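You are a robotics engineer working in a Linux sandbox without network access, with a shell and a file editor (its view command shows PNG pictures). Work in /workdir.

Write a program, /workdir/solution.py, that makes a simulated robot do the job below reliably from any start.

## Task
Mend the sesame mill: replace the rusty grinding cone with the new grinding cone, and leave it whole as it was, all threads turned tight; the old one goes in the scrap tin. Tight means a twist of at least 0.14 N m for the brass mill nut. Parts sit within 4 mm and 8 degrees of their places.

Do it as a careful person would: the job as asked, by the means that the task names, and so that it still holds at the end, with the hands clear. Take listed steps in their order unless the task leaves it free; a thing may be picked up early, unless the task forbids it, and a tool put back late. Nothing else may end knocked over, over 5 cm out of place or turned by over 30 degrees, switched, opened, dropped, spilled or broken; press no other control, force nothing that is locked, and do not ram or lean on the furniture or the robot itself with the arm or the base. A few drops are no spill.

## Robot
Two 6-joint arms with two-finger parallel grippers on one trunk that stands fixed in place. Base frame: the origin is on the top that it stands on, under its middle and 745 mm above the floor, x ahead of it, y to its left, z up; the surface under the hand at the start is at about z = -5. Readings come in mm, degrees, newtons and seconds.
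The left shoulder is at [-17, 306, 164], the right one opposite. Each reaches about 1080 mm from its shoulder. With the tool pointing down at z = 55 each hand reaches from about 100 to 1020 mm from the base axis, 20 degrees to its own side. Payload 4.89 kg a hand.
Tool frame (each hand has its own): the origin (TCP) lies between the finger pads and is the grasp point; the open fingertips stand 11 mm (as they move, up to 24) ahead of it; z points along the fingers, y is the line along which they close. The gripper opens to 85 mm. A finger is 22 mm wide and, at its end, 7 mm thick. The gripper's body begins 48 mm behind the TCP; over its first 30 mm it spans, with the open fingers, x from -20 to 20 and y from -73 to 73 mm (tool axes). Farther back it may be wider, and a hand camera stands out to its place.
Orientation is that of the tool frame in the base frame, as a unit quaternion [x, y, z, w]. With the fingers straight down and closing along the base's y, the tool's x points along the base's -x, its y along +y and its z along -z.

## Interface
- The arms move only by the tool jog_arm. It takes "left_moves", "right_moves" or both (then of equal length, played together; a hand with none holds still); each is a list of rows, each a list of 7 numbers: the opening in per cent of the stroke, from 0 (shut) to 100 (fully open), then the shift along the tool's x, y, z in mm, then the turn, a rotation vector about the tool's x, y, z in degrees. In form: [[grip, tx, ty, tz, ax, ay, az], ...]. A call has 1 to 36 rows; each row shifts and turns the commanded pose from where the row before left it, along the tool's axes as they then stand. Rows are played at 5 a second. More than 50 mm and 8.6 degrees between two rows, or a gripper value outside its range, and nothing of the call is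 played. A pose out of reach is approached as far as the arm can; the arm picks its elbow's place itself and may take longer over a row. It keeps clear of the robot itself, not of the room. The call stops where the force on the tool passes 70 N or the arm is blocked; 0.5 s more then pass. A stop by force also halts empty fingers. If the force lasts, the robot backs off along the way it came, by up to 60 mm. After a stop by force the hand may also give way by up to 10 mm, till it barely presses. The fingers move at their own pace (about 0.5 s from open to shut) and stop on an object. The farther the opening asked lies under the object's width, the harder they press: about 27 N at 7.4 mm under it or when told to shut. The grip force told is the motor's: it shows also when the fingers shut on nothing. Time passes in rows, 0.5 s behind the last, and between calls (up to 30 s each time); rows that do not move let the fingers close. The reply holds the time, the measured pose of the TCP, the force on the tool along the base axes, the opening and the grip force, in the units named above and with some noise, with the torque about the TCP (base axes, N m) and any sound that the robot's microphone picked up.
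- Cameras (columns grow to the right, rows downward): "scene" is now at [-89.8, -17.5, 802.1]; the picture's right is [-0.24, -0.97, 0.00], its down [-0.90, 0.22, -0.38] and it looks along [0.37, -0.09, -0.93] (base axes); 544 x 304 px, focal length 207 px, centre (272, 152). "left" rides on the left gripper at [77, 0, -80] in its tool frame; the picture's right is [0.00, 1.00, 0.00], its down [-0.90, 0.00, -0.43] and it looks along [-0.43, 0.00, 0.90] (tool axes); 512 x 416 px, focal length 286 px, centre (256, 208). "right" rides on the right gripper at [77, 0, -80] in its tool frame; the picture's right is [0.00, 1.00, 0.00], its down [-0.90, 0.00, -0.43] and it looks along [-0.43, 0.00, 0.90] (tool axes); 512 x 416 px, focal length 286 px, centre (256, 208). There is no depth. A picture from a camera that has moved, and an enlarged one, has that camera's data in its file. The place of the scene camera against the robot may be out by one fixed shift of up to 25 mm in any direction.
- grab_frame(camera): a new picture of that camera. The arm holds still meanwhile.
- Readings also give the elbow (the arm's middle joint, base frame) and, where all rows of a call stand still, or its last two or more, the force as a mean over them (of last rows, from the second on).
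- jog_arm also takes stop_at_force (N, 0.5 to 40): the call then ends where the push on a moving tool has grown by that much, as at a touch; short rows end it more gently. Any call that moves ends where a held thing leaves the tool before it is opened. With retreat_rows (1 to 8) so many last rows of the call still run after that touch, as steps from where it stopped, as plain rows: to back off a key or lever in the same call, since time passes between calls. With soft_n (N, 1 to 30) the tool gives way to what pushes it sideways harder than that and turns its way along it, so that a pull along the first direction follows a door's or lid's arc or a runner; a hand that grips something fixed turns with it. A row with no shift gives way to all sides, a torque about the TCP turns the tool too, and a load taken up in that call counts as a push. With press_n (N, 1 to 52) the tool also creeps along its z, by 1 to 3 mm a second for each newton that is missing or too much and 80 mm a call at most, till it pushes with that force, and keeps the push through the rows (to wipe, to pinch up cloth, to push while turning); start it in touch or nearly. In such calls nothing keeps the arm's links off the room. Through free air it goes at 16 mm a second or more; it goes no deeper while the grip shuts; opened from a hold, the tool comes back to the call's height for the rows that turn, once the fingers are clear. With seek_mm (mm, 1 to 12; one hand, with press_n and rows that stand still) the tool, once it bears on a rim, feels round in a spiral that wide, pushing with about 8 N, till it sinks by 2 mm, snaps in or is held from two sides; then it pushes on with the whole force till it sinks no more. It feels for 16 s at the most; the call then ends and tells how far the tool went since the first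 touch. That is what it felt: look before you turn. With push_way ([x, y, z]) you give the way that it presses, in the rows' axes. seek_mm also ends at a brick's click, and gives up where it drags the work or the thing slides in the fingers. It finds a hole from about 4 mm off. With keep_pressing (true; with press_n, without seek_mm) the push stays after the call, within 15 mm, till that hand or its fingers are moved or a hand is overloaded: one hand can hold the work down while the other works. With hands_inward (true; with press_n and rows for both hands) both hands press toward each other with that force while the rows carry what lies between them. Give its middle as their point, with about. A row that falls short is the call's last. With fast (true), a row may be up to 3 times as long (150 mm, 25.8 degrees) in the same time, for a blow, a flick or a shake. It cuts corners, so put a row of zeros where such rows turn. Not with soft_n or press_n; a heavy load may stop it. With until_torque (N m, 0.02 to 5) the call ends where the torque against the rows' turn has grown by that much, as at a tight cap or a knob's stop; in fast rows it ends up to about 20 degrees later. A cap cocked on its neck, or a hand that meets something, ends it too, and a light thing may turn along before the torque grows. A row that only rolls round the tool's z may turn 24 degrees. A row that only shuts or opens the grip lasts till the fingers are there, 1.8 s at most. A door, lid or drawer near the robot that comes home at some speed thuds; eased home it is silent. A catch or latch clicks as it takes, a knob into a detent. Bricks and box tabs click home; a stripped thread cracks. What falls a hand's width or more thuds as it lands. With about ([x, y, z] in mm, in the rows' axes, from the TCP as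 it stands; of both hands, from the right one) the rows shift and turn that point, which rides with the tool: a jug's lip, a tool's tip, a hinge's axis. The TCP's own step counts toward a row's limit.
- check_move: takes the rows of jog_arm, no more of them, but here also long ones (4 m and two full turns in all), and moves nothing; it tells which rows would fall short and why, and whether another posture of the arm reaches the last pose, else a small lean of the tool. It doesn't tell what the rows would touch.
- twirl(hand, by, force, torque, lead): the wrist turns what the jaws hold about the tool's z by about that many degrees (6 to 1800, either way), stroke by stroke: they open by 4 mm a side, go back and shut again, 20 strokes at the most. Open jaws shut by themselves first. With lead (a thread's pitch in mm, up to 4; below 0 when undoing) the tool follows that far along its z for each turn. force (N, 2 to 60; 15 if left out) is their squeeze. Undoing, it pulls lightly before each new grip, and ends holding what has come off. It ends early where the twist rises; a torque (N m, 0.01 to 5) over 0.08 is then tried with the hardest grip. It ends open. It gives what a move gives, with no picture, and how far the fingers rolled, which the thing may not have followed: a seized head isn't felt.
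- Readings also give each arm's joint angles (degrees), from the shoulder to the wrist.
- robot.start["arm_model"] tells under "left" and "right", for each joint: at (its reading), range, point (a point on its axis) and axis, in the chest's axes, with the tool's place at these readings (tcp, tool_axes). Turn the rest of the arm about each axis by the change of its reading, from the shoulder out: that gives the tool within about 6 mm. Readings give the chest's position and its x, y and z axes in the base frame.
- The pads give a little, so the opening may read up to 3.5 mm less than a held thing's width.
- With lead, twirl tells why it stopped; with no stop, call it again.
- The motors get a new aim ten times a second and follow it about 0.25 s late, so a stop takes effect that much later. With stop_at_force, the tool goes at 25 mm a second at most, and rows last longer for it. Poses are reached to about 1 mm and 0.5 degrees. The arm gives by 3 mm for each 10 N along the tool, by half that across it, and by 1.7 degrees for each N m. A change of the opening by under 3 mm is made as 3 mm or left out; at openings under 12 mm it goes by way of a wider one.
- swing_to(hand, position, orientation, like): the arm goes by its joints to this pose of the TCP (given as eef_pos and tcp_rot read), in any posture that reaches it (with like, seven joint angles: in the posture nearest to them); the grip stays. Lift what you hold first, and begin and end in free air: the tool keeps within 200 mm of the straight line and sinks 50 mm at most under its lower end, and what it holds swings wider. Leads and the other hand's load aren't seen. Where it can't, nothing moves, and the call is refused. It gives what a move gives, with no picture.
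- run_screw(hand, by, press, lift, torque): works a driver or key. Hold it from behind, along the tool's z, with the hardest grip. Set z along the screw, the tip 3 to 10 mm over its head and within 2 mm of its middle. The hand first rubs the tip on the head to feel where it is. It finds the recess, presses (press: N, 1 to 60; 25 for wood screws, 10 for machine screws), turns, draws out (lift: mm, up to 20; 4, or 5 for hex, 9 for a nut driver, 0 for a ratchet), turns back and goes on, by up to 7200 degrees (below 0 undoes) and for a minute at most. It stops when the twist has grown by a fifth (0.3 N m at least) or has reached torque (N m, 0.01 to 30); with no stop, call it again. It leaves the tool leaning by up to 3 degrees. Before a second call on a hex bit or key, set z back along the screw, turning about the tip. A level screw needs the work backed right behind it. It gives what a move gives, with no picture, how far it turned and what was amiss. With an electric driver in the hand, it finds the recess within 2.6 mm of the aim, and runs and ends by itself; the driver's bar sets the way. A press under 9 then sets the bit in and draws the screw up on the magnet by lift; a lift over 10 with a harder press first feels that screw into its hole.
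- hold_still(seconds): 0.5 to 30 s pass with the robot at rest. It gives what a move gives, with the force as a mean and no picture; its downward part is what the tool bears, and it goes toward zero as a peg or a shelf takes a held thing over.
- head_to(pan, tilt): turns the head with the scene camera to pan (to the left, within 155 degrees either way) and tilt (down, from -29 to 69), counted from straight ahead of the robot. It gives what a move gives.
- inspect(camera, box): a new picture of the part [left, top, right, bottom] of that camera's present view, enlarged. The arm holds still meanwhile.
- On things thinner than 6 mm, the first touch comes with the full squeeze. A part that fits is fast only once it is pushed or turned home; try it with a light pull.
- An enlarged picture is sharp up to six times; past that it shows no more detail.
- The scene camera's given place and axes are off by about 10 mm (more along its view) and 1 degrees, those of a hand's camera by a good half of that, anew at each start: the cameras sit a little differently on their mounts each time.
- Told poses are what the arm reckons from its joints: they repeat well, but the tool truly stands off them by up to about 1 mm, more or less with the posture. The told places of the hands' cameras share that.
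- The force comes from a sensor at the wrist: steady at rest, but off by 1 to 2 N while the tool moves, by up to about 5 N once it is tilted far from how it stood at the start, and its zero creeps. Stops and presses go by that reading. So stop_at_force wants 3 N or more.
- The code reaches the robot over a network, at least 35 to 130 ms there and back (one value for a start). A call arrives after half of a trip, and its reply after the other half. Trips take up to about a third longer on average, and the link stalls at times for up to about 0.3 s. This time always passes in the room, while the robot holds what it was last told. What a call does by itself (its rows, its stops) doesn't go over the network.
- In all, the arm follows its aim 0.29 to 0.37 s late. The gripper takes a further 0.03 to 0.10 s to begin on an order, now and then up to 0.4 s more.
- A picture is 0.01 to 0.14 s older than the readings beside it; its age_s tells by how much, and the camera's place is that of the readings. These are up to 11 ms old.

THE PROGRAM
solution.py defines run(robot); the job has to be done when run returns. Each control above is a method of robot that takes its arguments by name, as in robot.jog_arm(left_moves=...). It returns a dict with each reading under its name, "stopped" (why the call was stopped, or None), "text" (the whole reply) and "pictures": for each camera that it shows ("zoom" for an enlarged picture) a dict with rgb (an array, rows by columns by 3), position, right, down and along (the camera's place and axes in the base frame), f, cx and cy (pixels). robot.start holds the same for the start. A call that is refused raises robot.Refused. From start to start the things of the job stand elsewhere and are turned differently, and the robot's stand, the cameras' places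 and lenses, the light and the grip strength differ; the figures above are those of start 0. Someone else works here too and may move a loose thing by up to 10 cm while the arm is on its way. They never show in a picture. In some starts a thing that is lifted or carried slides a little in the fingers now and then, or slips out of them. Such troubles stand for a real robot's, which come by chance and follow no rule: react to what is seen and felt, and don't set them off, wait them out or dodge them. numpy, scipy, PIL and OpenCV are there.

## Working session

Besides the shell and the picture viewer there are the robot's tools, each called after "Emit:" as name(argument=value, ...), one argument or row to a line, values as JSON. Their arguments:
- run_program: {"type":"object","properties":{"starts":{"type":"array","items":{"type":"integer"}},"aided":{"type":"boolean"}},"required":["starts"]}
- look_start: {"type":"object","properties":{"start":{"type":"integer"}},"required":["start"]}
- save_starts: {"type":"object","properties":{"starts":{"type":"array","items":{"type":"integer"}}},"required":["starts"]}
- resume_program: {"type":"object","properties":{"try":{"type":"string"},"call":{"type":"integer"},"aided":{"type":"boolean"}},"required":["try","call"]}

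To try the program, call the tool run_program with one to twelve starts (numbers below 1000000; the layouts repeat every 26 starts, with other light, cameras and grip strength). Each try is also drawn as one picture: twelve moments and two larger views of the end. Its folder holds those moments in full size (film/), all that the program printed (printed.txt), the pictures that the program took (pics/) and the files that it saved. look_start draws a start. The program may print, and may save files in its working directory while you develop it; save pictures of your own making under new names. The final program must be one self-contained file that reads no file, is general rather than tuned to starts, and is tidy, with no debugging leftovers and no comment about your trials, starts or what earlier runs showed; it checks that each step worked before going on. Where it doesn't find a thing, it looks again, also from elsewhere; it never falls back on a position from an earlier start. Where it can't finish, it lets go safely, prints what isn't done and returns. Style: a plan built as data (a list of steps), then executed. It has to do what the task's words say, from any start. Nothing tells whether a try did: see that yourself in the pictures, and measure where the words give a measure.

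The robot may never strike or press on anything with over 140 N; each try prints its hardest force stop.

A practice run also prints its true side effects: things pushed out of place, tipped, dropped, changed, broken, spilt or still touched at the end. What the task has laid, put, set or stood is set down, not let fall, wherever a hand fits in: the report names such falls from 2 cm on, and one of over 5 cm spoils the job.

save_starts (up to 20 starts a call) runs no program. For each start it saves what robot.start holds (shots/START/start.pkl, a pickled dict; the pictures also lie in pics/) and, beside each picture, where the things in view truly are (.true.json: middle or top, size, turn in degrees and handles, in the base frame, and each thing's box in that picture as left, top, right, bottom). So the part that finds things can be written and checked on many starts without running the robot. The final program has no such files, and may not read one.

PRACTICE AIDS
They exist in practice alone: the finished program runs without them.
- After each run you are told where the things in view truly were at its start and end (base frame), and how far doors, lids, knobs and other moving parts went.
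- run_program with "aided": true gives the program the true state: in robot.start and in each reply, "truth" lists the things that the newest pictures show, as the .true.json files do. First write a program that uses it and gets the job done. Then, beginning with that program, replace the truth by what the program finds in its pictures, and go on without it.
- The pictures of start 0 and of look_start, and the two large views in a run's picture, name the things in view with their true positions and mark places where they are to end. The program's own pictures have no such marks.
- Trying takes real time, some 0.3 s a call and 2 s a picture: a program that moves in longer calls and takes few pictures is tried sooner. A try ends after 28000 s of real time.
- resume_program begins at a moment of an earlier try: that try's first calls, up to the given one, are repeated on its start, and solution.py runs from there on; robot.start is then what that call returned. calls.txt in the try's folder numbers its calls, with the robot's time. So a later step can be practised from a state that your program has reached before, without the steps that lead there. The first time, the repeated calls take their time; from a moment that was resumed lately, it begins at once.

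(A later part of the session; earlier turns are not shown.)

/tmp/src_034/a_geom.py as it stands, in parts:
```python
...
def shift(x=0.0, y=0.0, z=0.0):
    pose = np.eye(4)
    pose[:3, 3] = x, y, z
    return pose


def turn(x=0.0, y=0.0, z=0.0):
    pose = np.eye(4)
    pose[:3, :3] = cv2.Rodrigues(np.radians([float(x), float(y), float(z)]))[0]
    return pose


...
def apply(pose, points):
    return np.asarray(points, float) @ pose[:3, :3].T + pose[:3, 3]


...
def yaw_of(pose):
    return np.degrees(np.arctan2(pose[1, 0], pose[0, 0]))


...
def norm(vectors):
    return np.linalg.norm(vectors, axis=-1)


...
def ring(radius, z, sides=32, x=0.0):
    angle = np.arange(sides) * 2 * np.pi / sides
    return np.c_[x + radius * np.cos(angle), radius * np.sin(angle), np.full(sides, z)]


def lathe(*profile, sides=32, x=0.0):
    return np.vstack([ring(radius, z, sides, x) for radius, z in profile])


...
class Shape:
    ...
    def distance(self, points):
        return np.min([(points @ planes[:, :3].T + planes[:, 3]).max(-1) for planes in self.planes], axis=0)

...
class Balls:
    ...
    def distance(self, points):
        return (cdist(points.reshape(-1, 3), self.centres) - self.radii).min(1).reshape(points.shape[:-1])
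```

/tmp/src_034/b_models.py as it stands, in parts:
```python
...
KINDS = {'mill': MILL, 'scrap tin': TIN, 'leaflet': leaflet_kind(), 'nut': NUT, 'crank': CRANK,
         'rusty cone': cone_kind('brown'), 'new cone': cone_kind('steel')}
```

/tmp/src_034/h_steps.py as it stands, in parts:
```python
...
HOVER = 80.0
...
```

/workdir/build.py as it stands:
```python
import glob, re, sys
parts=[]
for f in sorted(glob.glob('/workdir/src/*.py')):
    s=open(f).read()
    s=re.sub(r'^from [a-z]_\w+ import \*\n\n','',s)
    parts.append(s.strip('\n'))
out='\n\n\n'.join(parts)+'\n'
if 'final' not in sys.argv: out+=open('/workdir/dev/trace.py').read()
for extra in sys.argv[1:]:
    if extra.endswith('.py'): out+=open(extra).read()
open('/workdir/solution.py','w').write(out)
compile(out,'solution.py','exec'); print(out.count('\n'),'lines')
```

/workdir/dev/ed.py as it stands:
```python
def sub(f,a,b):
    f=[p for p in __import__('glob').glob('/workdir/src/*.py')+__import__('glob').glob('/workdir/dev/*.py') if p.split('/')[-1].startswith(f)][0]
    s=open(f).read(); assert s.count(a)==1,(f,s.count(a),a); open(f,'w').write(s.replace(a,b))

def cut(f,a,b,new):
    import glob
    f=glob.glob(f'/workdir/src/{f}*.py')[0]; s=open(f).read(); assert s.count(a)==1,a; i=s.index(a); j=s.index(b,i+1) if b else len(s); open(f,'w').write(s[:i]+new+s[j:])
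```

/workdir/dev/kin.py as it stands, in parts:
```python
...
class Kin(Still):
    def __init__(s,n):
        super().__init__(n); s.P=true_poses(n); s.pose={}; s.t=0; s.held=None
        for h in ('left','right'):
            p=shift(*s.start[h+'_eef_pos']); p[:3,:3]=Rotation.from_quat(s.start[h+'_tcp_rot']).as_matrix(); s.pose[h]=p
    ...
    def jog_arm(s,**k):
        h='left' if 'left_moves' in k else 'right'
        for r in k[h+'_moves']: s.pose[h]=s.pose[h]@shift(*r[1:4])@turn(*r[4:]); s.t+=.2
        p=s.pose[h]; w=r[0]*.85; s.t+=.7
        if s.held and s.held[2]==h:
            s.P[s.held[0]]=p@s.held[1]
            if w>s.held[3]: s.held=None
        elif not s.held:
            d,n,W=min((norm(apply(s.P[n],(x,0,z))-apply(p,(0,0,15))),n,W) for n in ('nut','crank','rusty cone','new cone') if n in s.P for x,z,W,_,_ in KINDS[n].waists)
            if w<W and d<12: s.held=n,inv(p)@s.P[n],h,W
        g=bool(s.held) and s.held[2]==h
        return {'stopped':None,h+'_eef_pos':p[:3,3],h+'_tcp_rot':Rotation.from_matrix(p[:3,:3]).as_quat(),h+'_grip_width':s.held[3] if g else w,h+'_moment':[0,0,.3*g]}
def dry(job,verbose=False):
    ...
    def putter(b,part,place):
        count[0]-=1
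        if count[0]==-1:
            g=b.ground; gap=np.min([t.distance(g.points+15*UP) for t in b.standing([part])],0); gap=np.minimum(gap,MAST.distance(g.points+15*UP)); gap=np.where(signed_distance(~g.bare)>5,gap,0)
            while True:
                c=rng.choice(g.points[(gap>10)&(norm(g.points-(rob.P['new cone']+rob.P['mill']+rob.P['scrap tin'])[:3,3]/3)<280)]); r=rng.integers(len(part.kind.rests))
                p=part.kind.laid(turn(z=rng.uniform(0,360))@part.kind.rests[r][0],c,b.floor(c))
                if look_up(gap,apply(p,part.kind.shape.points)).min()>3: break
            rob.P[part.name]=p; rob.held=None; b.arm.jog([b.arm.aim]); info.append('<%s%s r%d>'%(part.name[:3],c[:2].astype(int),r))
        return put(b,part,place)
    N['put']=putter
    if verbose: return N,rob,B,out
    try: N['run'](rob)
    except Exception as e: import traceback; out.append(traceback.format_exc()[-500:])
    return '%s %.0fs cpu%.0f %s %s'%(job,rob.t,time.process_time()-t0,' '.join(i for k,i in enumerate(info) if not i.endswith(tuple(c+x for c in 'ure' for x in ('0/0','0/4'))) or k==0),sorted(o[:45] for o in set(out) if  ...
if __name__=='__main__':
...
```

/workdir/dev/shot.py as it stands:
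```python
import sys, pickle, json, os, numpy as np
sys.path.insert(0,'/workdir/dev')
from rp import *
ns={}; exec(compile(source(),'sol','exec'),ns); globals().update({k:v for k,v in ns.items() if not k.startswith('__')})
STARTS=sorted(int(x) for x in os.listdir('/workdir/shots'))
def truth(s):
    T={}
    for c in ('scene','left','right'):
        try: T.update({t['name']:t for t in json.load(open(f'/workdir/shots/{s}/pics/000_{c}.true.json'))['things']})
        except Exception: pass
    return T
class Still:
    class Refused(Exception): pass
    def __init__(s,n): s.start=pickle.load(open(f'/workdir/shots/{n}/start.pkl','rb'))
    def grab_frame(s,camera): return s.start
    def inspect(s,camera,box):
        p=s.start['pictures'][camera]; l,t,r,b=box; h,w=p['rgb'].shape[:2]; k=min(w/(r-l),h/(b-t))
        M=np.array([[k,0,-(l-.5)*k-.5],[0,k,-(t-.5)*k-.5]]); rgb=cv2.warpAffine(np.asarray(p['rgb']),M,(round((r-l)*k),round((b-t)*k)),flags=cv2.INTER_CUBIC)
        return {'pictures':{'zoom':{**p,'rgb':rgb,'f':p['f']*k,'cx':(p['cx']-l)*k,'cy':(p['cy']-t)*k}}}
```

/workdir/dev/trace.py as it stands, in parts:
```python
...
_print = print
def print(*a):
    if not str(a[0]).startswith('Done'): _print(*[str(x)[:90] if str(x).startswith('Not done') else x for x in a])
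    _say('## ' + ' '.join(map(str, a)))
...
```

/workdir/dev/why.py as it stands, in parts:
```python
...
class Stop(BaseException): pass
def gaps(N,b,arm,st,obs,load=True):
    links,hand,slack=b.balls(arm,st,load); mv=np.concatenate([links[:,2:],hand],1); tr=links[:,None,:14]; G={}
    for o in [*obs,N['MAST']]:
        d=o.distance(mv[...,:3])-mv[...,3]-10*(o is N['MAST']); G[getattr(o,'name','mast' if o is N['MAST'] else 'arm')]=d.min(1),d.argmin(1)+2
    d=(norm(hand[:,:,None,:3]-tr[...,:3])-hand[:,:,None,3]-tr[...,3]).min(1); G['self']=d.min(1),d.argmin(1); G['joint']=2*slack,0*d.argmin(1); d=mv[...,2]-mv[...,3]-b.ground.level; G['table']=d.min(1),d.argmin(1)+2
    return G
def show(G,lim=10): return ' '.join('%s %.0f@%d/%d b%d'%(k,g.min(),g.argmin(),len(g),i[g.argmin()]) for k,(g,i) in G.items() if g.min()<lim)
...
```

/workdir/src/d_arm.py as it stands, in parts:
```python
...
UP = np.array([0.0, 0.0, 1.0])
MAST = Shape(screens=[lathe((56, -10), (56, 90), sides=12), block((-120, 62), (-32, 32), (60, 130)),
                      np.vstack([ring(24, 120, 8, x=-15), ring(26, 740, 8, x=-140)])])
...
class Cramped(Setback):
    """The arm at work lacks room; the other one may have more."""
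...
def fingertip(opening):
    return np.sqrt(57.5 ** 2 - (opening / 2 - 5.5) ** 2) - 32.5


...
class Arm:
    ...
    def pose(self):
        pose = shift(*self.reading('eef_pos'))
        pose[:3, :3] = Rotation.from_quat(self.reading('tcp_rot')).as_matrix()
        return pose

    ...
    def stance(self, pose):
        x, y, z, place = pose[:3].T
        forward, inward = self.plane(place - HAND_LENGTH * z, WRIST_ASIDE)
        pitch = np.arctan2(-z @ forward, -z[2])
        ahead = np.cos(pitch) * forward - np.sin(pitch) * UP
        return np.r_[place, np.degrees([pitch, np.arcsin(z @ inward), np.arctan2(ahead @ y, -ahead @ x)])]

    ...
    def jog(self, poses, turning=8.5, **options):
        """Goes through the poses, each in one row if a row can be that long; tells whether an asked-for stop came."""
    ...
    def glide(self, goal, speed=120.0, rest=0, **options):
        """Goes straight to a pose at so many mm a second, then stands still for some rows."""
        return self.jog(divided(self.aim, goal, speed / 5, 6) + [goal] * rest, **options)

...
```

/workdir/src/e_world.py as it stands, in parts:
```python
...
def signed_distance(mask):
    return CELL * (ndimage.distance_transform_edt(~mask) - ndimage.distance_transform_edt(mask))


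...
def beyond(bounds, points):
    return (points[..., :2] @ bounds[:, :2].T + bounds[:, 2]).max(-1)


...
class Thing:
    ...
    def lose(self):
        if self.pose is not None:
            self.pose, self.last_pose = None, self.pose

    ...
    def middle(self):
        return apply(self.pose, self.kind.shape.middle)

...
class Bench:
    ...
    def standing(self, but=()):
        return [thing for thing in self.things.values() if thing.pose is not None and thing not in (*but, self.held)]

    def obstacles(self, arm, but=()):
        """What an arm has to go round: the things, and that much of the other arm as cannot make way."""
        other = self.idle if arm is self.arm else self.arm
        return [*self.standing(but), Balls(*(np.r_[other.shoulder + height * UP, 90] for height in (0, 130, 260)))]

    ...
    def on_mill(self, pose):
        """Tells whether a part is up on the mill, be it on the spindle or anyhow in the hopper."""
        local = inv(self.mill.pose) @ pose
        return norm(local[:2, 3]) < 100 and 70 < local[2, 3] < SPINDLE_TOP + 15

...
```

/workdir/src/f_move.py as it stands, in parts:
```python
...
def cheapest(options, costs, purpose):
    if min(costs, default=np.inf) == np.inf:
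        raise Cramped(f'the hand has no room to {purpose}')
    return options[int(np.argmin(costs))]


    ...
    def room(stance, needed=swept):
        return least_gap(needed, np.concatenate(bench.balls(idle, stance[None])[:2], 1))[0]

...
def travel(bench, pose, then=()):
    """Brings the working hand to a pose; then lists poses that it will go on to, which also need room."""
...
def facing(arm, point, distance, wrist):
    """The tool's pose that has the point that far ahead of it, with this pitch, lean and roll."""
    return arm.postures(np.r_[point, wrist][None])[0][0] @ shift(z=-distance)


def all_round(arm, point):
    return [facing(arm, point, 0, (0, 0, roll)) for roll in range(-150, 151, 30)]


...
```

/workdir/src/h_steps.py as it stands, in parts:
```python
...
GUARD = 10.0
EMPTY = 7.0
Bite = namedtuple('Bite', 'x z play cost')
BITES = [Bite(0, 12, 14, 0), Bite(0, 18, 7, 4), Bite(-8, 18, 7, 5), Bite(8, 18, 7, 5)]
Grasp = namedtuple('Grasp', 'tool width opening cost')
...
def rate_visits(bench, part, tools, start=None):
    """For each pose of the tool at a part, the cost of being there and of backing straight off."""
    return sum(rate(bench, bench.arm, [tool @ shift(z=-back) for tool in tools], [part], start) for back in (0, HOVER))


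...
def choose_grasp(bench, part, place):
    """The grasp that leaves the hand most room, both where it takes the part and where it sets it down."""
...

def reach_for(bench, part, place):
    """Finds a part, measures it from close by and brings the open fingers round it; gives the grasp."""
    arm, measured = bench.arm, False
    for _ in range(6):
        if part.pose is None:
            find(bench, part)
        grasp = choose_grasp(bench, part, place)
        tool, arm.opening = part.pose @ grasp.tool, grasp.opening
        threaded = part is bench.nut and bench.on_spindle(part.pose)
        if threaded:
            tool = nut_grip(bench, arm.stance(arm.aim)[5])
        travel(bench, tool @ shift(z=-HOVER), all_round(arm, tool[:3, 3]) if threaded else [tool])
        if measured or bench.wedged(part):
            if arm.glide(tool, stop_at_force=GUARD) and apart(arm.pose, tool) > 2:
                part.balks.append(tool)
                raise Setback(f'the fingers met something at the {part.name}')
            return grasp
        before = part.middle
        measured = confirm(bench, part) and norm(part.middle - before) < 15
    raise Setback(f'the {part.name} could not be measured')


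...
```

```bash
cd /workdir && OMP_NUM_THREADS=1 timeout 570 python dev/kin.py 0 1 2 3 4 5 6 7 8 9 10 11 12 13 14 15 16 17 18 19 20 21 22 23 24 25
```

```text
(0, 0) 206s cpu23 Lnu0/0 Lne15/15 
(1, 0) 181s cpu31 Lnu0/0 Lru15/15 
(2, 0) 175s cpu25 Lnu0/0 
(3, 0) 182s cpu19 Lnu0/0 Lru15/15 
(4, 0) 188s cpu35 Lnu0/0 
(5, 0) 183s cpu24 Lnu0/0 
(6, 0) 194s cpu32 Lnu0/0 
(7, 0) 180s cpu26 Rnu0/0 Rru15/15 
(8, 0) 178s cpu33 Lnu0/0 
(9, 0) 184s cpu34 Lnu0/0 
(10, 0) 183s cpu30 Lnu0/0 Lcr15/15 
(11, 0) 181s cpu31 Rnu0/0 Rru15/15 
(12, 0) 190s cpu26 Rnu0/0 
(13, 0) 182s cpu28 Lnu0/0 
(14, 0) 192s cpu25 Rnu0/0 Rru15/15 
(15, 0) 180s cpu32 Rnu0/0 Rru15/15 
(16, 0) 181s cpu25 Lnu0/0 
(17, 0) 235s cpu36 Lne75/24 Lne60/60 
(18, 0) 188s cpu30 Lnu0/0 
(19, 0) 179s cpu25 Rnu0/0 Rru15/15 
(20, 0) 178s cpu30 Rnu0/0 
(21, 0) 171s cpu32 Lnu0/0 
(22, 0) 209s cpu32 Rnu0/0 Rne15/15 
(23, 0) 175s cpu27 Lnu0/0 
(24, 0) 183s cpu32 Lnu0/0 
(25, 0) 181s cpu30 Lnu0/0 
```

```bash
cd /workdir && grep -n "def source" -A4 dev/shot.py; mv src /tmp/src_new && cp -r /tmp/src_034 src && OMP_NUM_THREADS=1 timeout 570 python dev/kin.py 0 1 3 7 10 22; rm -r src; mv /tmp/src_new src
```

```text
(0, 0) 205s cpu23 Lnu0/0 Lne15/15 
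(1, 0) 180s cpu29 Lnu0/0 
(3, 0) 182s cpu20 Lnu0/0 Lru15/15 
(7, 0) 180s cpu21 Rnu0/0 Rru15/15 
(10, 0) 184s cpu24 Lnu0/0 Lcr15/15 
(22, 0) 209s cpu29 Rnu0/0 Rne15/15 
```

```bash
cd /workdir && cat > /tmp/k4.py <<'E'
import sys; sys.path.insert(0,'/workdir/dev')
from why import *
def go(s,name):
    N,rob,B,out=dry((s,0),True); rc=N['rate_carry']; cg=N['choose_grasp']; R=[]
    def rate_carry(b,part,grasp,goals):
        r=rc(b,part,grasp,goals)
        if part.name==name and r<np.inf:
            arm=b.arm; T=[g@N['righted'](part.kind,grasp)@grasp for g in goals]; c=N['rate_visits'](b,part,T,part.pose@grasp); txt='%.0f %.2f'%(N['slant'](grasp),r)
            for nm,t in (('pick',part.pose@grasp),('goal',T[c.argmin()])):
                st=np.array([arm.stance(t)]); txt+=' %s %s %.2f %s'%(nm,st[0],N['rate_visits'](b,part,[t])[0],show(gaps(N,b,arm,st,b.obstacles(arm,[part]),False),30))
            R.append((r,txt))
        return r
    N['rate_carry']=rate_carry
    def choose(b,part,place):
        R.clear(); g=cg(b,part,place)
        if part.name==name:
            for r,t in sorted(R)[:4]: print(t)
            raise Stop()
        return g
    N['choose_grasp']=choose
    try: N['run'](rob)
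    except Stop: pass
for a in sys.argv[2:]: print(a); go(int(a),sys.argv[1])
E
OMP_NUM_THREADS=1 python /tmp/k4.py "rusty cone" 1 7 3; OMP_NUM_THREADS=1 python /tmp/k4.py "crank" 10;  OMP_NUM_THREADS=1 python /tmp/k4.py "new cone" 0 22
```

```text
1
15 2.01 pick [246. 109. 164.  14.   6. -23.] 0.68 mill 10@0/1 b42 goal [  23. -163.   85.   12.    9.  -35.] 0.24 
15 2.14 pick [245. 107. 164.  15.  -4.  14.] 0.72 mill 10@0/1 b42 goal [  18. -188.   85.   13.   -8.   30.] 0.37 
15 2.15 pick [246. 112. 164.   7.  13. -62.] 0.82 mill 10@0/1 b42 goal [  23. -162.   85.   10.   11.  -49.] 0.28 
15 2.22 pick [242. 107. 164.   9. -12.  52.] 0.85 mill 10@0/1 b42 goal [  27. -188.   85.   11.  -11.   45.] 0.40 
7
15 2.41 pick [ 203.  223.  159.   -8.  -13. -123.] 0.66 mill 10@0/1 b42 goal [  55. -165.   80.    3.  -15.  -78.] 0.59 joint 22@0/1 b0
15 2.43 pick [203. 226. 159.   4. -15. -76.] 0.91 mill 10@0/1 b42 goal [  55. -165.   80.    6.  -14.  -64.] 0.55 joint 26@0/1 b0
15 2.46 pick [205. 227. 159.  13.  -8. -33.] 1.04 mill 10@0/1 b42 goal [  58. -163.   80.   13.   -7.  -26.] 0.59 
15 2.47 pick [208. 227. 159.  15.   2.   7.] 1.08 mill 10@0/1 b42 goal [  51. -169.   80.   15.    2.    9.] 0.71 joint 29@0/1 b0
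3
15 2.31 pick [ 181. -119.  163.   15.   -2.    7.] 0.87 mill 10@0/1 b42 goal [239. 271.  84.  14.  -6.  22.] 0.54 joint 29@0/1 b0
15 2.32 pick [ 177. -117.  163.   -0.  -15.  -89.] 0.72 mill 10@0/1 b42 goal [ 238.  270.   84.   10.  -11. -134.] 0.51 joint 26@0/1 b0
15 2.32 pick [ 183. -117.  163.   13.    8.  -32.] 0.76 mill 10@0/1 b42 goal [239. 274.  84.  15.   3. -10.] 0.52 joint 25@0/1 b0
15 2.35 pick [ 179. -119.  163.   10.  -11. -133.] 0.90 mill 10@0/1 b42 goal [ 243.  294.   84.   12.  -10. -141.] 0.56 joint 25@0/1 b0
10
15 2.80 pick [ 159.  124.  196.    8.  -13. -122.] 0.86 mill 14@0/1 b30 rusty cone 10@0/1 b36 goal [ 403. -268.   27.    7.  -13. -118.] 0.81 table 4@0/1 b28
0 2.82 pick [ 160.  127.  194.    0.   -0. -111.] 2.01 mill 14@0/1 b40 rusty cone 10@0/1 b26 goal [ 405. -265.   25.    0.   -0. -113.] 0.83 table 4@0/1 b26
15 3.38 pick [159. 124. 196.   8. -13.  58.] 1.45 mill 14@0/1 b39 rusty cone 10@0/1 b26 goal [ 403. -268.   27.    7.  -13.   62.] 1.41 table 4@0/1 b26
0 3.42 pick [160. 127. 194.  -0.   0.  69.] 2.61 mill 14@0/1 b32 rusty cone 10@0/1 b36 goal [ 405. -265.   25.   -0.    0.   67.] 1.43 table 4@0/1 b26
0
15 1.53 pick [  15. -185.   79.   10.  -12.   50.] 0.24 mast 26@0/1 b24 goal [286. 197.  79.  12. -10.  39.] 0.16 
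15 1.74 pick [  19. -185.   79.   13.    8.  -30.] 0.44  goal [288. 201.  79.  13.   8. -33.] 0.44 
15 1.76 pick [  20. -183.   79.    5.   14.  108.] 0.37  goal [286. 203.  79.   4.  14. 107.] 0.46 joint 24@0/1 b0
15 1.96 pick [  20. -183.   79.    5.   14.  -72.] 0.57  goal [286. 203.  79.   4.  14. -73.] 0.66 joint 24@0/1 b0
22
15 1.71 pick [ 100. -192.   77.   13.   -7.  -28.] 0.51 joint 27@0/1 b0 goal [ 452. -158.   77.   13.   -8.  -30.] 0.35 
15 2.28 pick [ 102. -193.   77.   15.    1.    5.] 1.07 joint 24@0/1 b0 goal [ 378. -190.   77.   15.    2.    7.] 0.46 
15 2.28 pick [  98. -193.   77.    6.  -14.  -66.] 1.06 joint 20@0/1 b0 goal [ 450. -157.   77.    5.  -14.  -72.] 0.21 
30 2.36 pick [ 105. -191.   76.   30.    2.    3.] 0.59  goal [ 306. -219.   76.   30.    2.    4.] 0.50 
```

```bash
cd /workdir && grep -n "def ring" -A6 src/a_geom.py && grep -n "def ramp" -A4 src/*.py && cat > /tmp/e.py <<'E'
import sys; sys.path.insert(0,'/workdir/dev')
from ed import *
sub('h_','''def reach_for(bench, part, place):''','''def nudges(bench, part):
    """Lines along which the fingertips can push one of a low part's waists, without pushing it into anything."""
    points, floor = apply(part.pose, part.kind.shape.points), bench.floor(part.middle)
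    if points[:, 2].max() > floor + 60:
        return
    for (x, z), way in product({waist[:2] for waist in part.kind.waists}, ring(1, 0, 16)):
        waist = np.r_[apply(part.pose, (x, 0, z))[:2], floor + 9]
        lane = (points - waist)[abs((points - waist) @ np.cross(UP, way)) < 15]
        swept = np.vstack([points + share * NUDGE * way for share in (0.3, 0.65, 1)])
        free = min(obstacle.distance(swept).min() for obstacle in (MAST, *bench.standing(but=[part]))) > -2
        if free and beyond(bench.ground.outline, waist + NUDGE * way) < -60:
            behind = waist + (lane @ way).min() * way
            yield behind - 22 * way, behind + (NUDGE - 10) * way, waist + NUDGE * way


def nudge(bench, part):
    """Pushes a part that has fallen into a corner along the table with shut fingers, to where there is more room."""
    arm, options, costs = bench.arm, [], []
    arm.opening = 0.0
    for start, end, waist in nudges(bench, part):
        tools = [facing(arm, start, fingertip(0), wrist) for wrist in product((-25, 0, 25), (-25, 0, 25), range(-135, 136, 45))]
        ends = [shift(*end - start) @ tool for tool in tools]
        hemmed_in = np.minimum(rate_visits(bench, part, all_round(arm, waist + 20 * UP)), 30).mean()
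        options += zip(tools, ends)
        costs += list(rate_visits(bench, None, tools) + rate_visits(bench, part, ends) + hemmed_in)
    tool, end = cheapest(options, costs, f'take the {part.name}')
    travel(bench, tool @ shift(z=-HOVER), [tool, end])
    arm.jog([tool, end], stop_at_force=6)
    part.lose()
    arm.glide(arm.aim @ shift(z=-HOVER))


def reach_for(bench, part, place):''')
sub('h_','''        grasp = choose_grasp(bench, part, place)
        tool, arm.opening''','''        try:
            grasp = choose_grasp(bench, part, place)
        except Cramped:
            nudge(bench, part)
            measured = False
            continue
        tool, arm.opening''')
sub('h_','EMPTY = 7.0\n','EMPTY = 7.0\nNUDGE = 60.0\n')
sub('kin.py','''        for r in k[h+'_moves']: s.pose[h]=s.pose[h]@shift(*r[1:4])@turn(*r[4:]); s.t+=.2
''','''        for r in k[h+'_moves']:
            q=s.pose[h]; s.pose[h]=s.pose[h]@shift(*r[1:4])@turn(*r[4:]); s.t+=.2; d=(s.pose[h]-q)[:3,3]
            if r[0]==0 and not s.held and k.get('stop_at_force')==6 and abs(d[2])<.5:
                n=min(('nut','crank','rusty cone','new cone'),key=lambda n:norm(apply(s.P[n],KINDS[n].shape.points)-apply(q,(0,0,22))).min()); s.P[n]=shift(*d*60/72)@s.P[n]; s.nudges+=.5
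''')
sub('kin.py','s.t=0; s.held=None','s.t=0; s.held=None; s.nudges=0')
sub('kin.py','''[:3,3]/3)<280)])''','''[:3,3]/3)<280)&((gap<35)&(norm(g.points)<170)|('CORNER' not in os.environ))])''')
sub('kin.py',"""'%s %.0fs cpu%.0f %s %s'%(job,rob.t,""","""'%s n%.0f %.0fs cpu%.0f %s %s'%(job,rob.nudges,rob.t,""")
E
python /tmp/e.py; (CORNER=1 SEED=1000 OMP_NUM_THREADS=1 python dev/kin.py drop > /tmp/kin_c.txt 2>&1 &) ; sleep 560; cat /tmp/kin_c.txt
```

```text
63:def ring(radius, z, sides=32, x=0.0):
64-    angle = np.arange(sides) * 2 * np.pi / sides
65-    return np.c_[x + radius * np.cos(angle), radius * np.sin(angle), np.full(sides, z)]
66-
67-
68-def lathe(*profile, sides=32, x=0.0):
69-    return np.vstack([ring(radius, z, sides, x) for radius, z in profile])
src/c_view.py:115:def ramp(values, zero, one):
src/c_view.py-116-    return np.clip((values - zero) / (one - zero), 0, 1)
src/c_view.py-117-
src/c_view.py-118-
src/c_view.py-119-def name_colours(rgb):
(0, 1001) n0 279s cpu31 Lnu0/0 Lne15/15 <cra[130 -60] r3> Lcr135/45 Lcr60/60 
(1, 1002) n0 198s cpu37 Lnu0/0 Lru15/15 <new[85 80] r0> 
```

```bash
cd /workdir && pkill -f dev/kin.py; python - <<'E'
import sys; sys.path.insert(0,'/workdir/dev')
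from ed import *
sub('kin.py','''            while True:
''','''            for tr in range(99999):
''')
sub('kin.py','(gap<35)&(norm(g.points)<170)','(gap<35+tr/10)&(norm(g.points)<170+tr/5)')
sub('kin.py','c=rng.choice(g.points[(gap>10)','C=(g.points[(gap>10)')
sub('kin.py','; r=rng.integers(len(part.kind.rests))\n','\n                if not len(C): continue\n                c=rng.choice(C); r=rng.integers(len(part.kind.rests))\n')
E
(CORNER=1 SEED=1000 OMP_NUM_THREADS=1 python dev/kin.py drop > /tmp/kin_c.txt 2>&1 &) ; sleep 240; cat /tmp/kin_c.txt; top -bn1 | head -12
```

```text
(0, 1001) n0 279s cpu31 Lnu0/0 Lne15/15 <cra[130 -60] r3> Lcr135/45 Lcr60/60 
(1, 1002) n0 200s cpu33 Lnu0/0 Lru15/15 <new[130 -70] r0> 
(2, 1003) n0 192s cpu29 Lnu0/0 <cra[235 -95] r0> Lcr15/15 
(3, 1004) n0 215s cpu22 Lnu0/0 Lru15/15 <cra[-35  75] r0> Lcr15/15 
(4, 1005) n0 252s cpu38 Lnu0/0 <rus[130 140] r4> Lru90/9 Lru45/45 
(5, 1006) n0 219s cpu27 Lnu0/0 <new[   5 -105] r0> Lne30/30 
(6, 1007) n0 234s cpu41 <nut[ 45 140] r2> Lnu120/30 Lnu60/60 
(7, 1008) n0 194s cpu24 Rnu0/0 <rus[170  20] r0> Rru15/15 
(8, 1009) n0 192s cpu31 Lnu0/0 <cra[  95 -135] r0> 
(9, 1010) n0 267s cpu42 Lnu0/0 <cra[115 190] r3> Lcr165/2 Lcr135/45 Lcr60/60 
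(10, 1011) n0 206s cpu28 Lnu0/0 <cra[185 -25] r0> 
(11, 1012) n0 223s cpu32 Rnu0/0 Rru15/15 <cra[175  30] r2> Rcr45/45 
(12, 1013) n0 215s cpu28 <nut[140  -5] r1> Rnu60/60 
(13, 1014) n0 213s cpu29 Lnu0/0 <new[ 30 140] r0> Lne15/15 
(14, 1015) n0 203s cpu24 Rnu0/0 Rru15/15 <new[200  35] r0> 
top - 08:01:17 up 10:22,  0 users,  load average: 2.00, 1.97, 1.67
Tasks: 82 total, 3 running, 79 sleep, 0 d-sleep, 0 stopped, 0 zombie
%Cpu(s):100.0 us,  0.0 sy,  0.0 ni,  0.0 id,  0.0 wa,  0.0 hi,  0.0 si,  0.0 st 
MiB Mem :   3984.7 total,   3309.0 free,    570.6 used,    356.4 buff/cache     
MiB Swap:      0.0 total,      0.0 free,      0.0 used.   3414.1 avail Mem 

  PID USER      PR  NI    VIRT    RES    SHR S  %CPU  %MEM     TIME+ COMMAND
12824 agent     20   0  494052 142072  24280 R  99.4   3.5   3:58.85 python3.13
12825 agent     20   0  496432 144532  24280 R  99.4   3.5   3:57.32 python3.13
    1 root      10 -10   66396  14472  10140 S   0.0   0.4   2:33.33 process_a+
    2 root      20   0       0      0      0 S   0.0   0.0   0:00.01 kthreadd
    3 root      20   0       0      0      0 S   0.0   0.0   0:00.00 pool_work+
```

```bash
cd /workdir && pkill -f dev/kin.py; python - <<'E'
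import sys; sys.path.insert(0,'/workdir/dev')
from ed import *
sub('kin.py','gap=np.where(signed_distance(~g.bare)>5,gap,0)',"gap=np.where((signed_distance(~g.bare)>5)|(norm(g.points)<200)&(g.points[...,0]>-20),gap,0)")
sub('kin.py','(norm(g.points)<170+tr/5)','(norm(g.points)<110+tr/5)')
sub('kin.py','r=rng.integers(len(part.kind.rests))',"r=rng.integers('cone' in part.name,len(part.kind.rests))")
E
(CORNER=1 SEED=1000 OMP_NUM_THREADS=1 python dev/kin.py drop > /tmp/kin_c.txt 2>&1 &) ; sleep 575; cat /tmp/kin_c.txt
```

```text
(0, 1001) n0 279s cpu29 Lnu0/0 Lne15/15 <cra[ 70 -35] r3> Lcr120/30 Lcr60/60 
(1, 1002) n1 268s cpu38 Lnu0/0 Lru15/15 <new[ 65 -55] r3> Rne15/15 ['Setback: the hand has no room to take the new']
(2, 1003) n0 194s cpu28 Lnu0/0 <cra[110 -25] r0> 
(3, 1004) n0 253s cpu26 Lnu0/0 Lru15/15 <cra[75 45] r3> Lcr135/45 Lcr60/60 
(4, 1005) n0 207s cpu34 Lnu0/0 <rus[80 35] r2> Lru45/45 
(5, 1006) n1 262s cpu30 Lnu0/0 <new[ 60 -70] r3> Lne75/25 Lne60/60 
(6, 1007) n0 86s cpu25 <nut[85 20] r0> ['Not done: unscrew the nut and lay it aside; l', 'Setback: the hand has no room to take the nut']
(7, 1008) n1 243s cpu28 Rnu0/0 <rus[ 80 -10] r3> Rru90/10 Rru45/45 
(8, 1009) n0 277s cpu49 Lnu0/0 <cra[50 55] r3> Lcr165/32 Lcr135/45 Lcr60/60 
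(9, 1010) n0 246s cpu43 Lnu0/0 <cra[80  0] r2> Lcr135/45 Lcr60/60 
(10, 1011) n0 111s cpu23 Lnu0/0 <cra[ 75 -15] r3> ['Not done: lift off the crank and lay it aside', 'Setback: the hand has no room to take the cra']
(11, 1012) n0 274s cpu46 Rnu0/0 Rru15/15 <cra[60 50] r3> Rcr165/32 Rcr135/45 Rcr60/60 
(12, 1013) n0 104s cpu24 <nut[70 30] r1> ['Not done: unscrew the nut and lay it aside; l', 'Setback: the hand has no room to take the nut']
(13, 1014) n0 239s cpu38 Lnu0/0 <new[60 80] r2> Lne90/10 Lne60/60 
(14, 1015) n0 252s cpu36 Rnu0/0 Rru15/15 <new[ 95 -45] r4> Rne90/9 Rne60/60 
(15, 1016) n0 249s cpu45 Rnu0/0 Rru15/15 <new[ 55 -65] r2> Rne135/36 Rne60/60 
(16, 1017) n0 235s cpu35 Lnu0/0 <nut[80 -5] r1> Lnu60/60 
(17, 1018) n0 279s cpu41 Lne75/24 Lne60/60 <new[65 60] r1> Lne45/45 
(18, 1019) n2 290s cpu49 Lnu0/0 <rus[ 75 -20] r1> Lru90/10 Lru60/60 
(19, 1020) n0 190s cpu39 Rnu0/0 Rru15/15 <nut[60 50] r2> ['Not done: set the nut on the spindle; turn th', 'Setback: the hand has no room to take the nut']
(20, 1021) n0 200s cpu39 Rnu0/0 <cra[55 55] r0> Rcr15/15 
(21, 1022) n0 206s cpu47 Lnu0/0 <nut[ 90 -20] r0> Lnu60/60 
(22, 1023) n1 145s cpu31 Rnu0/0 <cra[55 85] r0> ['Not done: lift off the crank and lay it aside', 'Setback: the hand has no room to take the cra']
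(23, 1024) n1 246s cpu46 Lnu0/0 <new[ 50 -90] r1> Lne120/21 Lne60/60 
(24, 1025) n0 214s cpu40 Lnu0/0 <cra[90 35] r0> Lcr15/15 
(25, 1026) n0 236s cpu50 Lnu0/0 <new[ 55 -70] r2> Lne135/36 Lne60/60 
(29, 1030) n0 258s cpu29 Lnu0/0 <rus[40 75] r4> Lru15/15 
(33, 1034) n1 227s cpu32 Rnu0/0 Rru15/15 <new[40 75] r4> Rne45/45 
(38, 1039) n1 259s cpu37 Rnu0/0 <new[ 70 -45] r1> Rne90/10 Rne60/60 
(39, 1040) n0 110s cpu27 Lnu0/0 <cra[ 80 -10] r0> ['Not done: lift off the crank and lay it aside', 'Setback: the hand has no room to take the cra']
```

```bash
cd /workdir && pkill -f dev/kin.py; python - <<'E'
import sys; sys.path.insert(0,'/workdir/dev')
from ed import *
sub('h_','''        tools = [facing(arm, start, fingertip(0), wrist) for wrist in product((-25, 0, 25), (-25, 0, 25), range(-135, 136, 45))]
''','''        tools = [facing(arm, start, fingertip(0), wrist) for wrist in wrists]
''')
sub('h_','''    arm.opening = 0.0
''','''    arm.opening = 0.0
    wrists = lathe(*product((20, 45), range(-135, 136, 45)), sides=8)
''')
E
CORNER=1 OMP_NUM_THREADS=1 python dev/kin.py 6:1007 10:1011 12:1013 19:1020 22:1023 39:1040 18:1019 1:1002
```

```text
(6, 1007) n0 86s cpu34 <nut[85 20] r0> ['Not done: unscrew the nut and lay it aside; l', 'Setback: the hand has no room to take the nut']
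(10, 1011) n0 111s cpu29 Lnu0/0 <cra[ 75 -15] r3> ['Not done: lift off the crank and lay it aside', 'Setback: the hand has no room to take the cra']
(12, 1013) n0 104s cpu30 <nut[70 30] r1> ['Not done: unscrew the nut and lay it aside; l', 'Setback: the hand has no room to take the nut']
(19, 1020) n0 190s cpu42 Rnu0/0 Rru15/15 <nut[60 50] r2> ['Not done: set the nut on the spindle; turn th', 'Setback: the hand has no room to take the nut']
(22, 1023) n0 285s cpu39 Rnu0/0 <cra[55 85] r0> Lcr15/15 Rne15/15 ['Setback: the hand has no room to take the cra', 'Setback: the left arm has no clear way.']
(39, 1040) n0 110s cpu27 Lnu0/0 <cra[ 80 -10] r0> ['Not done: lift off the crank and lay it aside', 'Setback: the hand has no room to take the cra']
(18, 1019) n2 291s cpu49 Lnu0/0 <rus[ 75 -20] r1> Lru90/10 Lru60/60 
(1, 1002) n1 267s cpu44 Lnu0/0 Lru15/15 <new[ 65 -55] r3> Rne15/15 ['Setback: the hand has no room to take the new']
```

```bash
cd /workdir && cat > /tmp/k5.py <<'E'
import sys; sys.path.insert(0,'/workdir/dev')
from why import *
def go(job):
    N,rob,B,out=dry(job,True)
    def nudge(b,part):
        print(job,{t.name:np.r_[t.middle[:2],yaw_of(t.pose)].astype(int).tolist() for t in b.standing()},b.arm.name,b.ground.level, N['beyond'](b.ground.outline,part.middle))
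        arm=b.arm; arm.opening=0
        for start,end,waist in N['nudges'](b,part):
            W=lathe(*product((20, 45), range(-135, 136, 45)), sides=8); res=[]
            for w in W:
                t=N['facing'](arm,start,N['fingertip'](0),w); e=shift(*end-start)@t; st=np.array([arm.stance(p) for p in (t,t@shift(z=-80),e,e@shift(z=-80))])
                G=gaps(N,b,arm,st,b.obstacles(arm,[part]),False); res.append((min(g.min() for g,i in G.values()),str(w),show(G,5),N['crowding'](b,arm,st,b.obstacles(arm,[part]),False)[1]))
            print(start,end,max(res,key=lambda r:r[0]))
        raise Stop()
    N['nudge']=nudge
    try: N['run'](rob)
    except Stop: pass
for a in sys.argv[1:]: go(tuple(map(int,a.split(':'))))
E
CORNER=1 OMP_NUM_THREADS=1 python /tmp/k5.py 6:1007 10:1011 12:1013 19:1020 39:1040
```

```text
(6, 1007) {'mill': [187, 80, -163], 'scrap tin': [120, -186, -52], 'leaflet': [429, 206, -104], 'nut': [85, 20, -148], 'crank': [146, 67, -163], 'rusty cone': [187, 80, -163], 'new cone': [309, -111, 102]} left -1.5 -154.05297367755668
[ 99. -14.   8.] [72. 52.  8.] (np.float64(-13.760794922833803), '[ 45.   0. 135.]', 'mill -0@2/4 b47 scrap tin -5@0/4 b33 mast -14@2/4 b33 table 2@0/4 b28', array([3., 0., 8., 2.]))
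[111.  -6.   8.] [60. 45.  8.] (np.float64(-14.084515145376805), '[ 45.   0. 135.]', 'mill -1@0/4 b37 scrap tin -5@0/4 b33 mast -14@2/4 b32 table 2@0/4 b28', array([4., 0., 8., 4.]))
[99. 54.  8.] [ 72. -12.   8.] (np.float64(-9.457459428334943), '[ 45.   0. 135.]', 'mill -9@0/4 b41 mast -1@2/4 b26 table 2@0/4 b28', array([4., 0., 6., 0.]))
[85. 57.  8.] [ 85. -15.   8.] (np.float64(-3.0867522383820756), '[ 45.   0. 135.]', 'mill -2@0/4 b47 scrap tin -3@2/4 b33 mast 1@0/4 b33 table 2@0/4 b28', array([6., 0., 6., 0.]))
[71. 54.  8.] [ 98. -12.   8.] (np.float64(-13.760794922833817), '[ 45.   0. 135.]', 'mill -2@0/4 b47 scrap tin -5@2/4 b33 mast -14@0/4 b33 table 2@0/4 b28', array([8., 2., 3., 0.]))
(10, 1011) {'mill': [160, 127, -115], 'scrap tin': [82, -166, -66], 'leaflet': [399, 215, -83], 'nut': [300, -205, 150], 'crank': [75, -15, -87], 'rusty cone': [160, 127, -114], 'new cone': [312, -80, 105]} left -1.5 -129.88459237975223
[73. 69.  8.] [73. -3.  8.] (np.float64(-11.655161570604605), '[ 45.   0. 135.]', 'mill -3@0/4 b36 scrap tin -5@2/4 b33 mast -12@0/4 b33 table 2@2/4 b28', array([8., 1., 7., 1.]))
[57. 70.  8.] [84.  3.  8.] (np.float64(-16.194830809603246), '[ 14.  14. 135.]', 'mill -13@0/4 b44 mast -16@0/4 b33', array([11.,  4.,  4.,  0.]))
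[41. 61.  8.] [92. 10.  8.] (np.float64(-18.52428642347177), '[-14.  14. -45.]', 'mill -18@3/4 b33 mast -19@0/4 b41 joint 3@0/4 b0', array([10.,  3., 12.,  8.]))
[33. 46.  8.] [100.  18.   8.] (np.float64(-19.386630086349946), '[  32.   32. -135.]', 'mill -19@0/4 b44 rusty cone -5@0/4 b25 mast -19@0/4 b33 table 5@0/4 b36', array([15.,  5.,  2.,  2.]))
[77. 69.  8.] [77. -3.  8.] (np.float64(-7.654016129175517), '[ 45.   0. 135.]', 'mill -5@0/4 b36 scrap tin -5@2/4 b33 mast -8@0/4 b33 table 2@0/4 b28', array([7., 0., 7., 0.]))
[36. 37.  8.] [ 63. -30.   8.] (np.float64(-20.7493786644998), '[32. 32.  0.]', 'mill -12@1/4 b33 rusty cone -5@0/4 b25 mast -21@0/4 b41 table 2@0/4 b26', array([13.,  5.,  6.,  1.]))
[ 43. -29.   8.] [ 94. -80.   8.] (np.float64(-17.37035363232922), '[32. 32. 90.]', 'mill 4@0/4 b47 scrap tin -8@2/4 b30 mast -17@0/4 b34 table 2@0/4 b28', array([10.,  1.,  4.,  1.]))
[ 43. -49.   8.] [110. -76.   8.] (np.float64(-7.544430281437982), '[45.  0.  0.]', 'scrap tin -6@2/4 b37 arm -1@1/4 b46 mast -8@0/4 b36 table 2@0/4 b26', array([7., 1., 3., 1.]))
(12, 1013) {'mill': [178, 148, -64], 'scrap tin': [301, -125, -100], 'leaflet': [461, 373, -111], 'nut': [70, 29, -117], 'crank': [196, 110, -64], 'rusty cone': [178, 147, -64], 'new cone': [-2, -108, -102]} right -3.5 -128.9521214832718
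[31. 28.  6.] [103.  28.   6.] (np.float64(-31.848492854975362), '[  0.  45. -90.]', 'scrap tin 4@2/4 b47 mast -32@0/4 b30 table -1@2/4 b47', array([19.,  5.,  2.,  0.]))
[36. 14.  6.] [102.  42.   6.] (np.float64(-31.64676504809144), '[ 32.  32. -45.]', 'mill -1@2/4 b44 crank -30@0/4 b46 mast -32@0/4 b28 table 5@2/4 b34', array([30.,  9., 10.,  8.]))
[46.  5.  6.] [97. 56.  6.] (np.float64(-24.678591354296074), '[  0.  45. -45.]', 'mill 3@2/4 b40 mast -25@0/4 b28 table 2@0/4 b36', array([12.,  2.,  2.,  0.]))
[58.  1.  6.] [85. 68.  6.] (np.float64(-16.377552056761253), '[   0.   45. -135.]', 'mast -16@0/4 b26 table 2@0/4 b28', array([8., 1., 2., 0.]))
[69. -6.  6.] [69. 66.  6.] (np.float64(-4.324760484320471), '[   0.   45. -135.]', 'mast -4@0/4 b34 table 2@0/4 b28', array([6., 0., 5., 0.]))
[83. -6.  6.] [55. 60.  6.] (np.float64(-10.390400725716688), '[   0.   45. -135.]', 'mast -10@2/4 b33 table 2@0/4 b28', array([4., 0., 7., 2.]))
[96.  1.  6.] [45. 52.  6.] (np.float64(-16.791501240333083), '[   0.   45. -135.]', 'scrap tin -2@0/4 b47 mast -17@2/4 b32 table 2@0/4 b28', array([3., 0., 8., 4.]))
[69. 63.  6.] [69. -9.  6.] (np.float64(-3.3393272531677454), '[   0.   45. -135.]', 'mill -2@0/4 b47 mast -3@2/4 b34 joint -0@3/4 b0 table 2@2/4 b28', array([5., 0., 6., 1.]))
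[55. 62.  6.] [82. -5.  6.] (np.float64(-4.204345788378134), '[   0.   45. -135.]', 'mill -2@0/4 b47 mast -4@0/4 b40 joint -4@3/4 b0 table 2@0/4 b28', array([7., 0., 4., 1.]))
[42. 55.  6.] [93.  4.  6.] (np.float64(-12.642597660984748), '[   0.   45. -135.]', 'mill -2@0/4 b47 scrap tin -4@2/4 b47 mast -13@0/4 b40 joint -4@3/4 b0 table 2@0/4 b28', array([8., 3., 3., 2.]))
[34. 42.  6.] [101.  15.   6.] (np.float64(-22.610329779381516), '[   0.   45. -135.]', 'mill -2@0/4 b47 scrap tin -10@2/4 b47 mast -23@0/4 b30 joint -2@3/4 b0 table 2@0/4 b28', array([12.,  4.,  4.,  1.]))
(19, 1020) {'mill': [197, 173, -107], 'scrap tin': [78, -154, -68], 'leaflet': [434, 261, -73], 'nut': [60, 50, -152], 'crank': [184, 132, -106], 'rusty cone': [77, -166, -127], 'new cone': [196, 173, 163]} right -0.5 -122.13817661709987
[23. 50.  8.] [95. 50.  8.] (np.float64(-24.503111122847663), '[45.  0. 45.]', 'mill -25@2/4 b44 crank -8@0/4 b22 new cone 2@2/4 b44 arm -12@1/4 b46 mast -17@0/4 b36 table 2@2/4 b26', array([11.,  3., 11.,  8.]))
[26. 36.  8.] [92. 63.  8.] (np.float64(-25.774213281302842), '[ 45.   0. -45.]', 'mill -24@3/4 b41 crank -20@3/4 b47 new cone -11@3/4 b47 arm 3@1/4 b46 mast -26@0/4 b28 table 2@0/4 b34', array([15.,  1., 10., 16.]))
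[34. 24.  8.] [85. 75.  8.] (np.float64(-27.870504140318275), '[32. 32. 90.]', 'mill -20@2/4 b48 crank -24@1/4 b48 new cone -15@3/4 b47 mast -28@0/4 b36 table 2@0/4 b26', array([19., 10.,  9., 14.]))
[46. 16.  8.] [73. 82.  8.] (np.float64(-21.632951450317222), '[ 32.  32. -45.]', 'mill -21@2/4 b44 crank -11@2/4 b44 new cone 4@2/4 b44 mast -22@0/4 b28 table 5@0/4 b34', array([12.,  1., 10.,  7.]))
[60. 13.  8.] [60. 85.  8.] (np.float64(-13.587242308178666), '[   0.   45. -135.]', 'scrap tin -5@0/4 b33 mast -14@0/4 b26 table 2@0/4 b28', array([9., 1., 6., 0.]))
[74. 16.  8.] [47. 82.  8.] (np.float64(-9.193643715822958), '[14. 14. 90.]', 'crank -8@3/4 b44 mast -9@0/4 b41', array([7., 2., 7., 6.]))
[86. 24.  8.] [35. 75.  8.] (np.float64(-11.35693814191518), '[20.  0. 90.]', 'crank -3@1/4 b44 mast -11@0/4 b43', array([7., 4., 6., 0.]))
[94. 36.  8.] [28. 63.  8.] (np.float64(-14.741592126350177), '[ 20.   0. 135.]', 'crank -8@0/4 b45 mast -15@0/4 b41', array([9., 3., 6., 0.]))
[46. 84.  8.] [73. 18.  8.] (np.float64(-4.476659402887023), '[   0.   45. -135.]', 'mill -2@0/4 b47 scrap tin -3@2/4 b33 mast -4@0/4 b32 joint 1@3/4 b0 table 2@0/4 b28', array([7., 2., 6., 1.]))
[34. 76.  8.] [85. 25.  8.] (np.float64(-13.455474853735694), '[   0.   45. -135.]', 'mill 3@0/4 b47 mast -13@0/4 b33 joint -0@3/4 b0 table 2@0/4 b28', array([8., 4., 2., 1.]))
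[26. 64.  8.] [92. 37.  8.] (np.float64(-17.82071689637459), '[ 20.   0. 135.]', 'mast -18@2/4 b41', array([7., 0., 9., 3.]))
(39, 1040) {'mill': [183, 64, -67], 'scrap tin': [7, -191, -66], 'leaflet': [412, 219, -85], 'nut': [345, -174, -149], 'crank': [80, -10, 74], 'rusty cone': [182, 64, -67], 'new cone': [145, -153, 37]} left -7.5 -199.53580179781025
[115.  61.   2.] [88. -5.  2.] (np.float64(-20.756823998053818), '[ 45.   0. -90.]', 'mill -16@0/4 b33 new cone -10@2/4 b44 mast -21@0/4 b47 table 5@2/4 b36', array([14.,  2.,  5.,  1.]))
[69. 64.  2.] [69. -8.  2.] (np.float64(-10.442740520884541), '[ 45.   0. 135.]', 'mill -2@0/4 b47 new cone -10@2/4 b44 mast -9@0/4 b33 table 2@2/4 b28', array([8., 4., 8., 2.]))
[49. -2.  2.] [ 76. -69.   2.] (np.float64(-26.66402238632599), '[ 14.  14. 135.]', 'mast -27@0/4 b26', array([13.,  6.,  4.,  0.]))
[105.  65.   2.] [78. -1.  2.] (np.float64(-20.800816096923953), '[  45.    0. -135.]', 'mill -21@0/4 b41 scrap tin 0@2/4 b47 new cone -16@1/4 b47 mast -17@2/4 b33 table 2@0/4 b36', array([ 9.,  5., 12.,  2.]))
[92. 68.  2.] [92. -4.  2.] (np.float64(-16.156145766557792), '[  45.    0. -135.]', 'mill -16@0/4 b41 new cone -10@2/4 b44 mast -9@0/4 b47 table 2@0/4 b36', array([10.,  3.,  9.,  2.]))
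[79. 66.  2.] [107.  -1.   2.] (np.float64(-10.442740520884541), '[ 45.   0. 135.]', 'mill -8@0/4 b41 new cone -10@2/4 b44 mast -5@0/4 b33 table 2@0/4 b28', array([8., 1., 4., 2.]))
```

```bash
cd /workdir && cat > dev/inject3.py <<'E'


_cg = choose_grasp; _nudged = set()
def choose_grasp(b, part, place):
    if part.last_pose is not None and part.name not in _nudged and not b.on_mill(part.pose) and len(list(nudges(b, part))):
        _nudged.add(part.name)
        try:
            _cg(b, part, place)
        except Cramped:
            _print('REAL NUDGE', part.name, part.middle.round()); raise
        _print('FORCED NUDGE', part.name, part.middle.round())
        raise Cramped('forced')
    if part.name in _nudged: _print('  now', part.name, part.middle.round())
    return _cg(b, part, place)
E
cat dev/trace.py | head -60; python build.py dev/inject.py dev/inject3.py
```

```text
# ---- development only: logging
import pickle as _pk, time as _time, traceback as _tb, zlib as _zl
_LOG = []; np.set_printoptions(suppress=True)
def _f(p):
    if p is None: return 'None'
    return '(%.2f %.2f %.2f y%.1f t%.1f)' % (*p[:3, 3], yaw_of(p), tilt_of(p))
def _fmt(x):
    if isinstance(x, np.ndarray) and x.shape == (4, 4): return _f(x)
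    if isinstance(x, (tuple, list)): return '[' + ', '.join(_fmt(y) for y in x[:3]) + (' ..%d' % len(x) if len(x) > 3 else '') + ']' if len(x) <= 3 else '[%s ..%d]' % (_fmt(x[0]), len(x))
    if isinstance(x, (float, np.floating)): return '%.2f' % x
    if isinstance(x, np.ndarray): return str(x.round(1).tolist())[:60]
    if hasattr(x, 'name'): return x.name
    if isinstance(x, (Bench, View, Shape, Balls)): return '.'
    return str(x)
def _say(s): _LOG.append(s); _OUT.write(s + '\n'); _OUT.flush()
def _trace(name, enter=False):
    fn = globals().get(name)
    if fn is None: return
    def w(*a, **k):
        if enter: _say('> %s(%s)' % (name, ', '.join(_fmt(x) for x in a[1:])))
        r = fn(*a, **k)
        extra = ''
        if name == 'measure_hold': extra = ' hold %s rv %s' % (a[0].hold[:3, 3].round(2), (np.degrees(a[0].hold[:2, 2])).round(2))
        if name == 'calibrate': e = a[0].arm.camera.error; extra = ' err %s %s mill %s' % (e[:3, 3].round(2), rotvec(e).round(2), _f(a[0].mill.pose))
        if not enter or r is not None or extra: _say('  %s(%s) = %s%s' % (name, ', '.join(_fmt(x) for x in a[1:]), _fmt(r), extra))
        return r
    globals()[name] = w
for _n in ('measure', 'match', 'spot', 'measure_hold', 'lower', 'choose_grasp', 'comes_off', 'calibrate'): _trace(_n)
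for _n in ('find', 'confirm', 'travel', 'take', 'put', 'reach_for', 'unscrew', 'tighten', 'let_go', 'recover', 'stand_up'): _trace(_n, True)
_print = print
def print(*a):
    if not str(a[0]).startswith('Done'): _print(*[str(x)[:90] if str(x).startswith('Not done') else x for x in a])
    _say('## ' + ' '.join(map(str, a)))
class _Spy:
    def __init__(s, r): s.r = r; s.Refused = r.Refused; s.start = r.start; s.rec = [('start', {}, s.pack(r.start))]; s.n = 0; s.tr = {}
    def pack(s, rep):
        rep = dict(rep); rep['pictures'] = {k: {**p, 'rgb': cv2.imencode('.png', np.asarray(p['rgb']))[1]} for k, p in rep.get('pictures', {}).items()}; return rep
    def __getattr__(s, name):
        def call(**k):
            s.n += 1
            try: rep = getattr(s.r, name)(**k)
            except s.Refused as e:
                s.rec.append((name, k, str(e))); _say('     #%d %s REFUSED %s' % (s.n, name, e)); raise
            s.rec.append((name, k, s.pack(rep)))
            h = 'left' if 'left_moves' in k or 'left' in (k.get('camera'), k.get('hand')) else 'right'
            rows = k.get(h + '_moves'); o = {a: b for a, b in k.items() if not a.endswith('_moves')}
            note = [l for l in rep['text'].split('\n') if l and not l.startswith(('left_', 'right_', 'time', 'chest', 'head', 'left joints', 'right joints', 'truth', 'hardest', 'stops so')) and name not in ('grab_frame', 'inspect') or 'heard' in l]
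            if 'time' not in rep: _say('     #%d %s %s %s' % (s.n, name, o, note or ''))
            else: _say('     #%d t%.1f %s %s %s %s F%s M%s w%s f%s r%s %s %s' % (s.n, rep['time'], name[:4], h[0] + str(len(rows)) + ' g%.0f' % rows[0][0] if rows else '', o or '', rep.get(h + '_eef_pos'), rep.get(h + '_force'), rep.get(h + '_moment'), rep.get(h + '_grip_width'), rep.get(h + '_finger_force'), rep.get(h + '_joint angles', [0])[-1], 'STOP ' + rep['stopped'] if rep.get('stopped') else '', note or ''))
            t = rep.get('truth')
            for x in (t['things'] if isinstance(t, dict) else t or []):
                d = (x.get('centre', x.get('top')), x.get('yaw'), x.get('tilt'))
                key = x['name'], 'centre' in x, str(x.get('size'))
                if s.tr.get(key) != d: s.tr[key] = d; _say('          TRUE %s %s' % (x['name'], d))
            return rep
        return call
_run = run
def run(robot):
2110 lines
```

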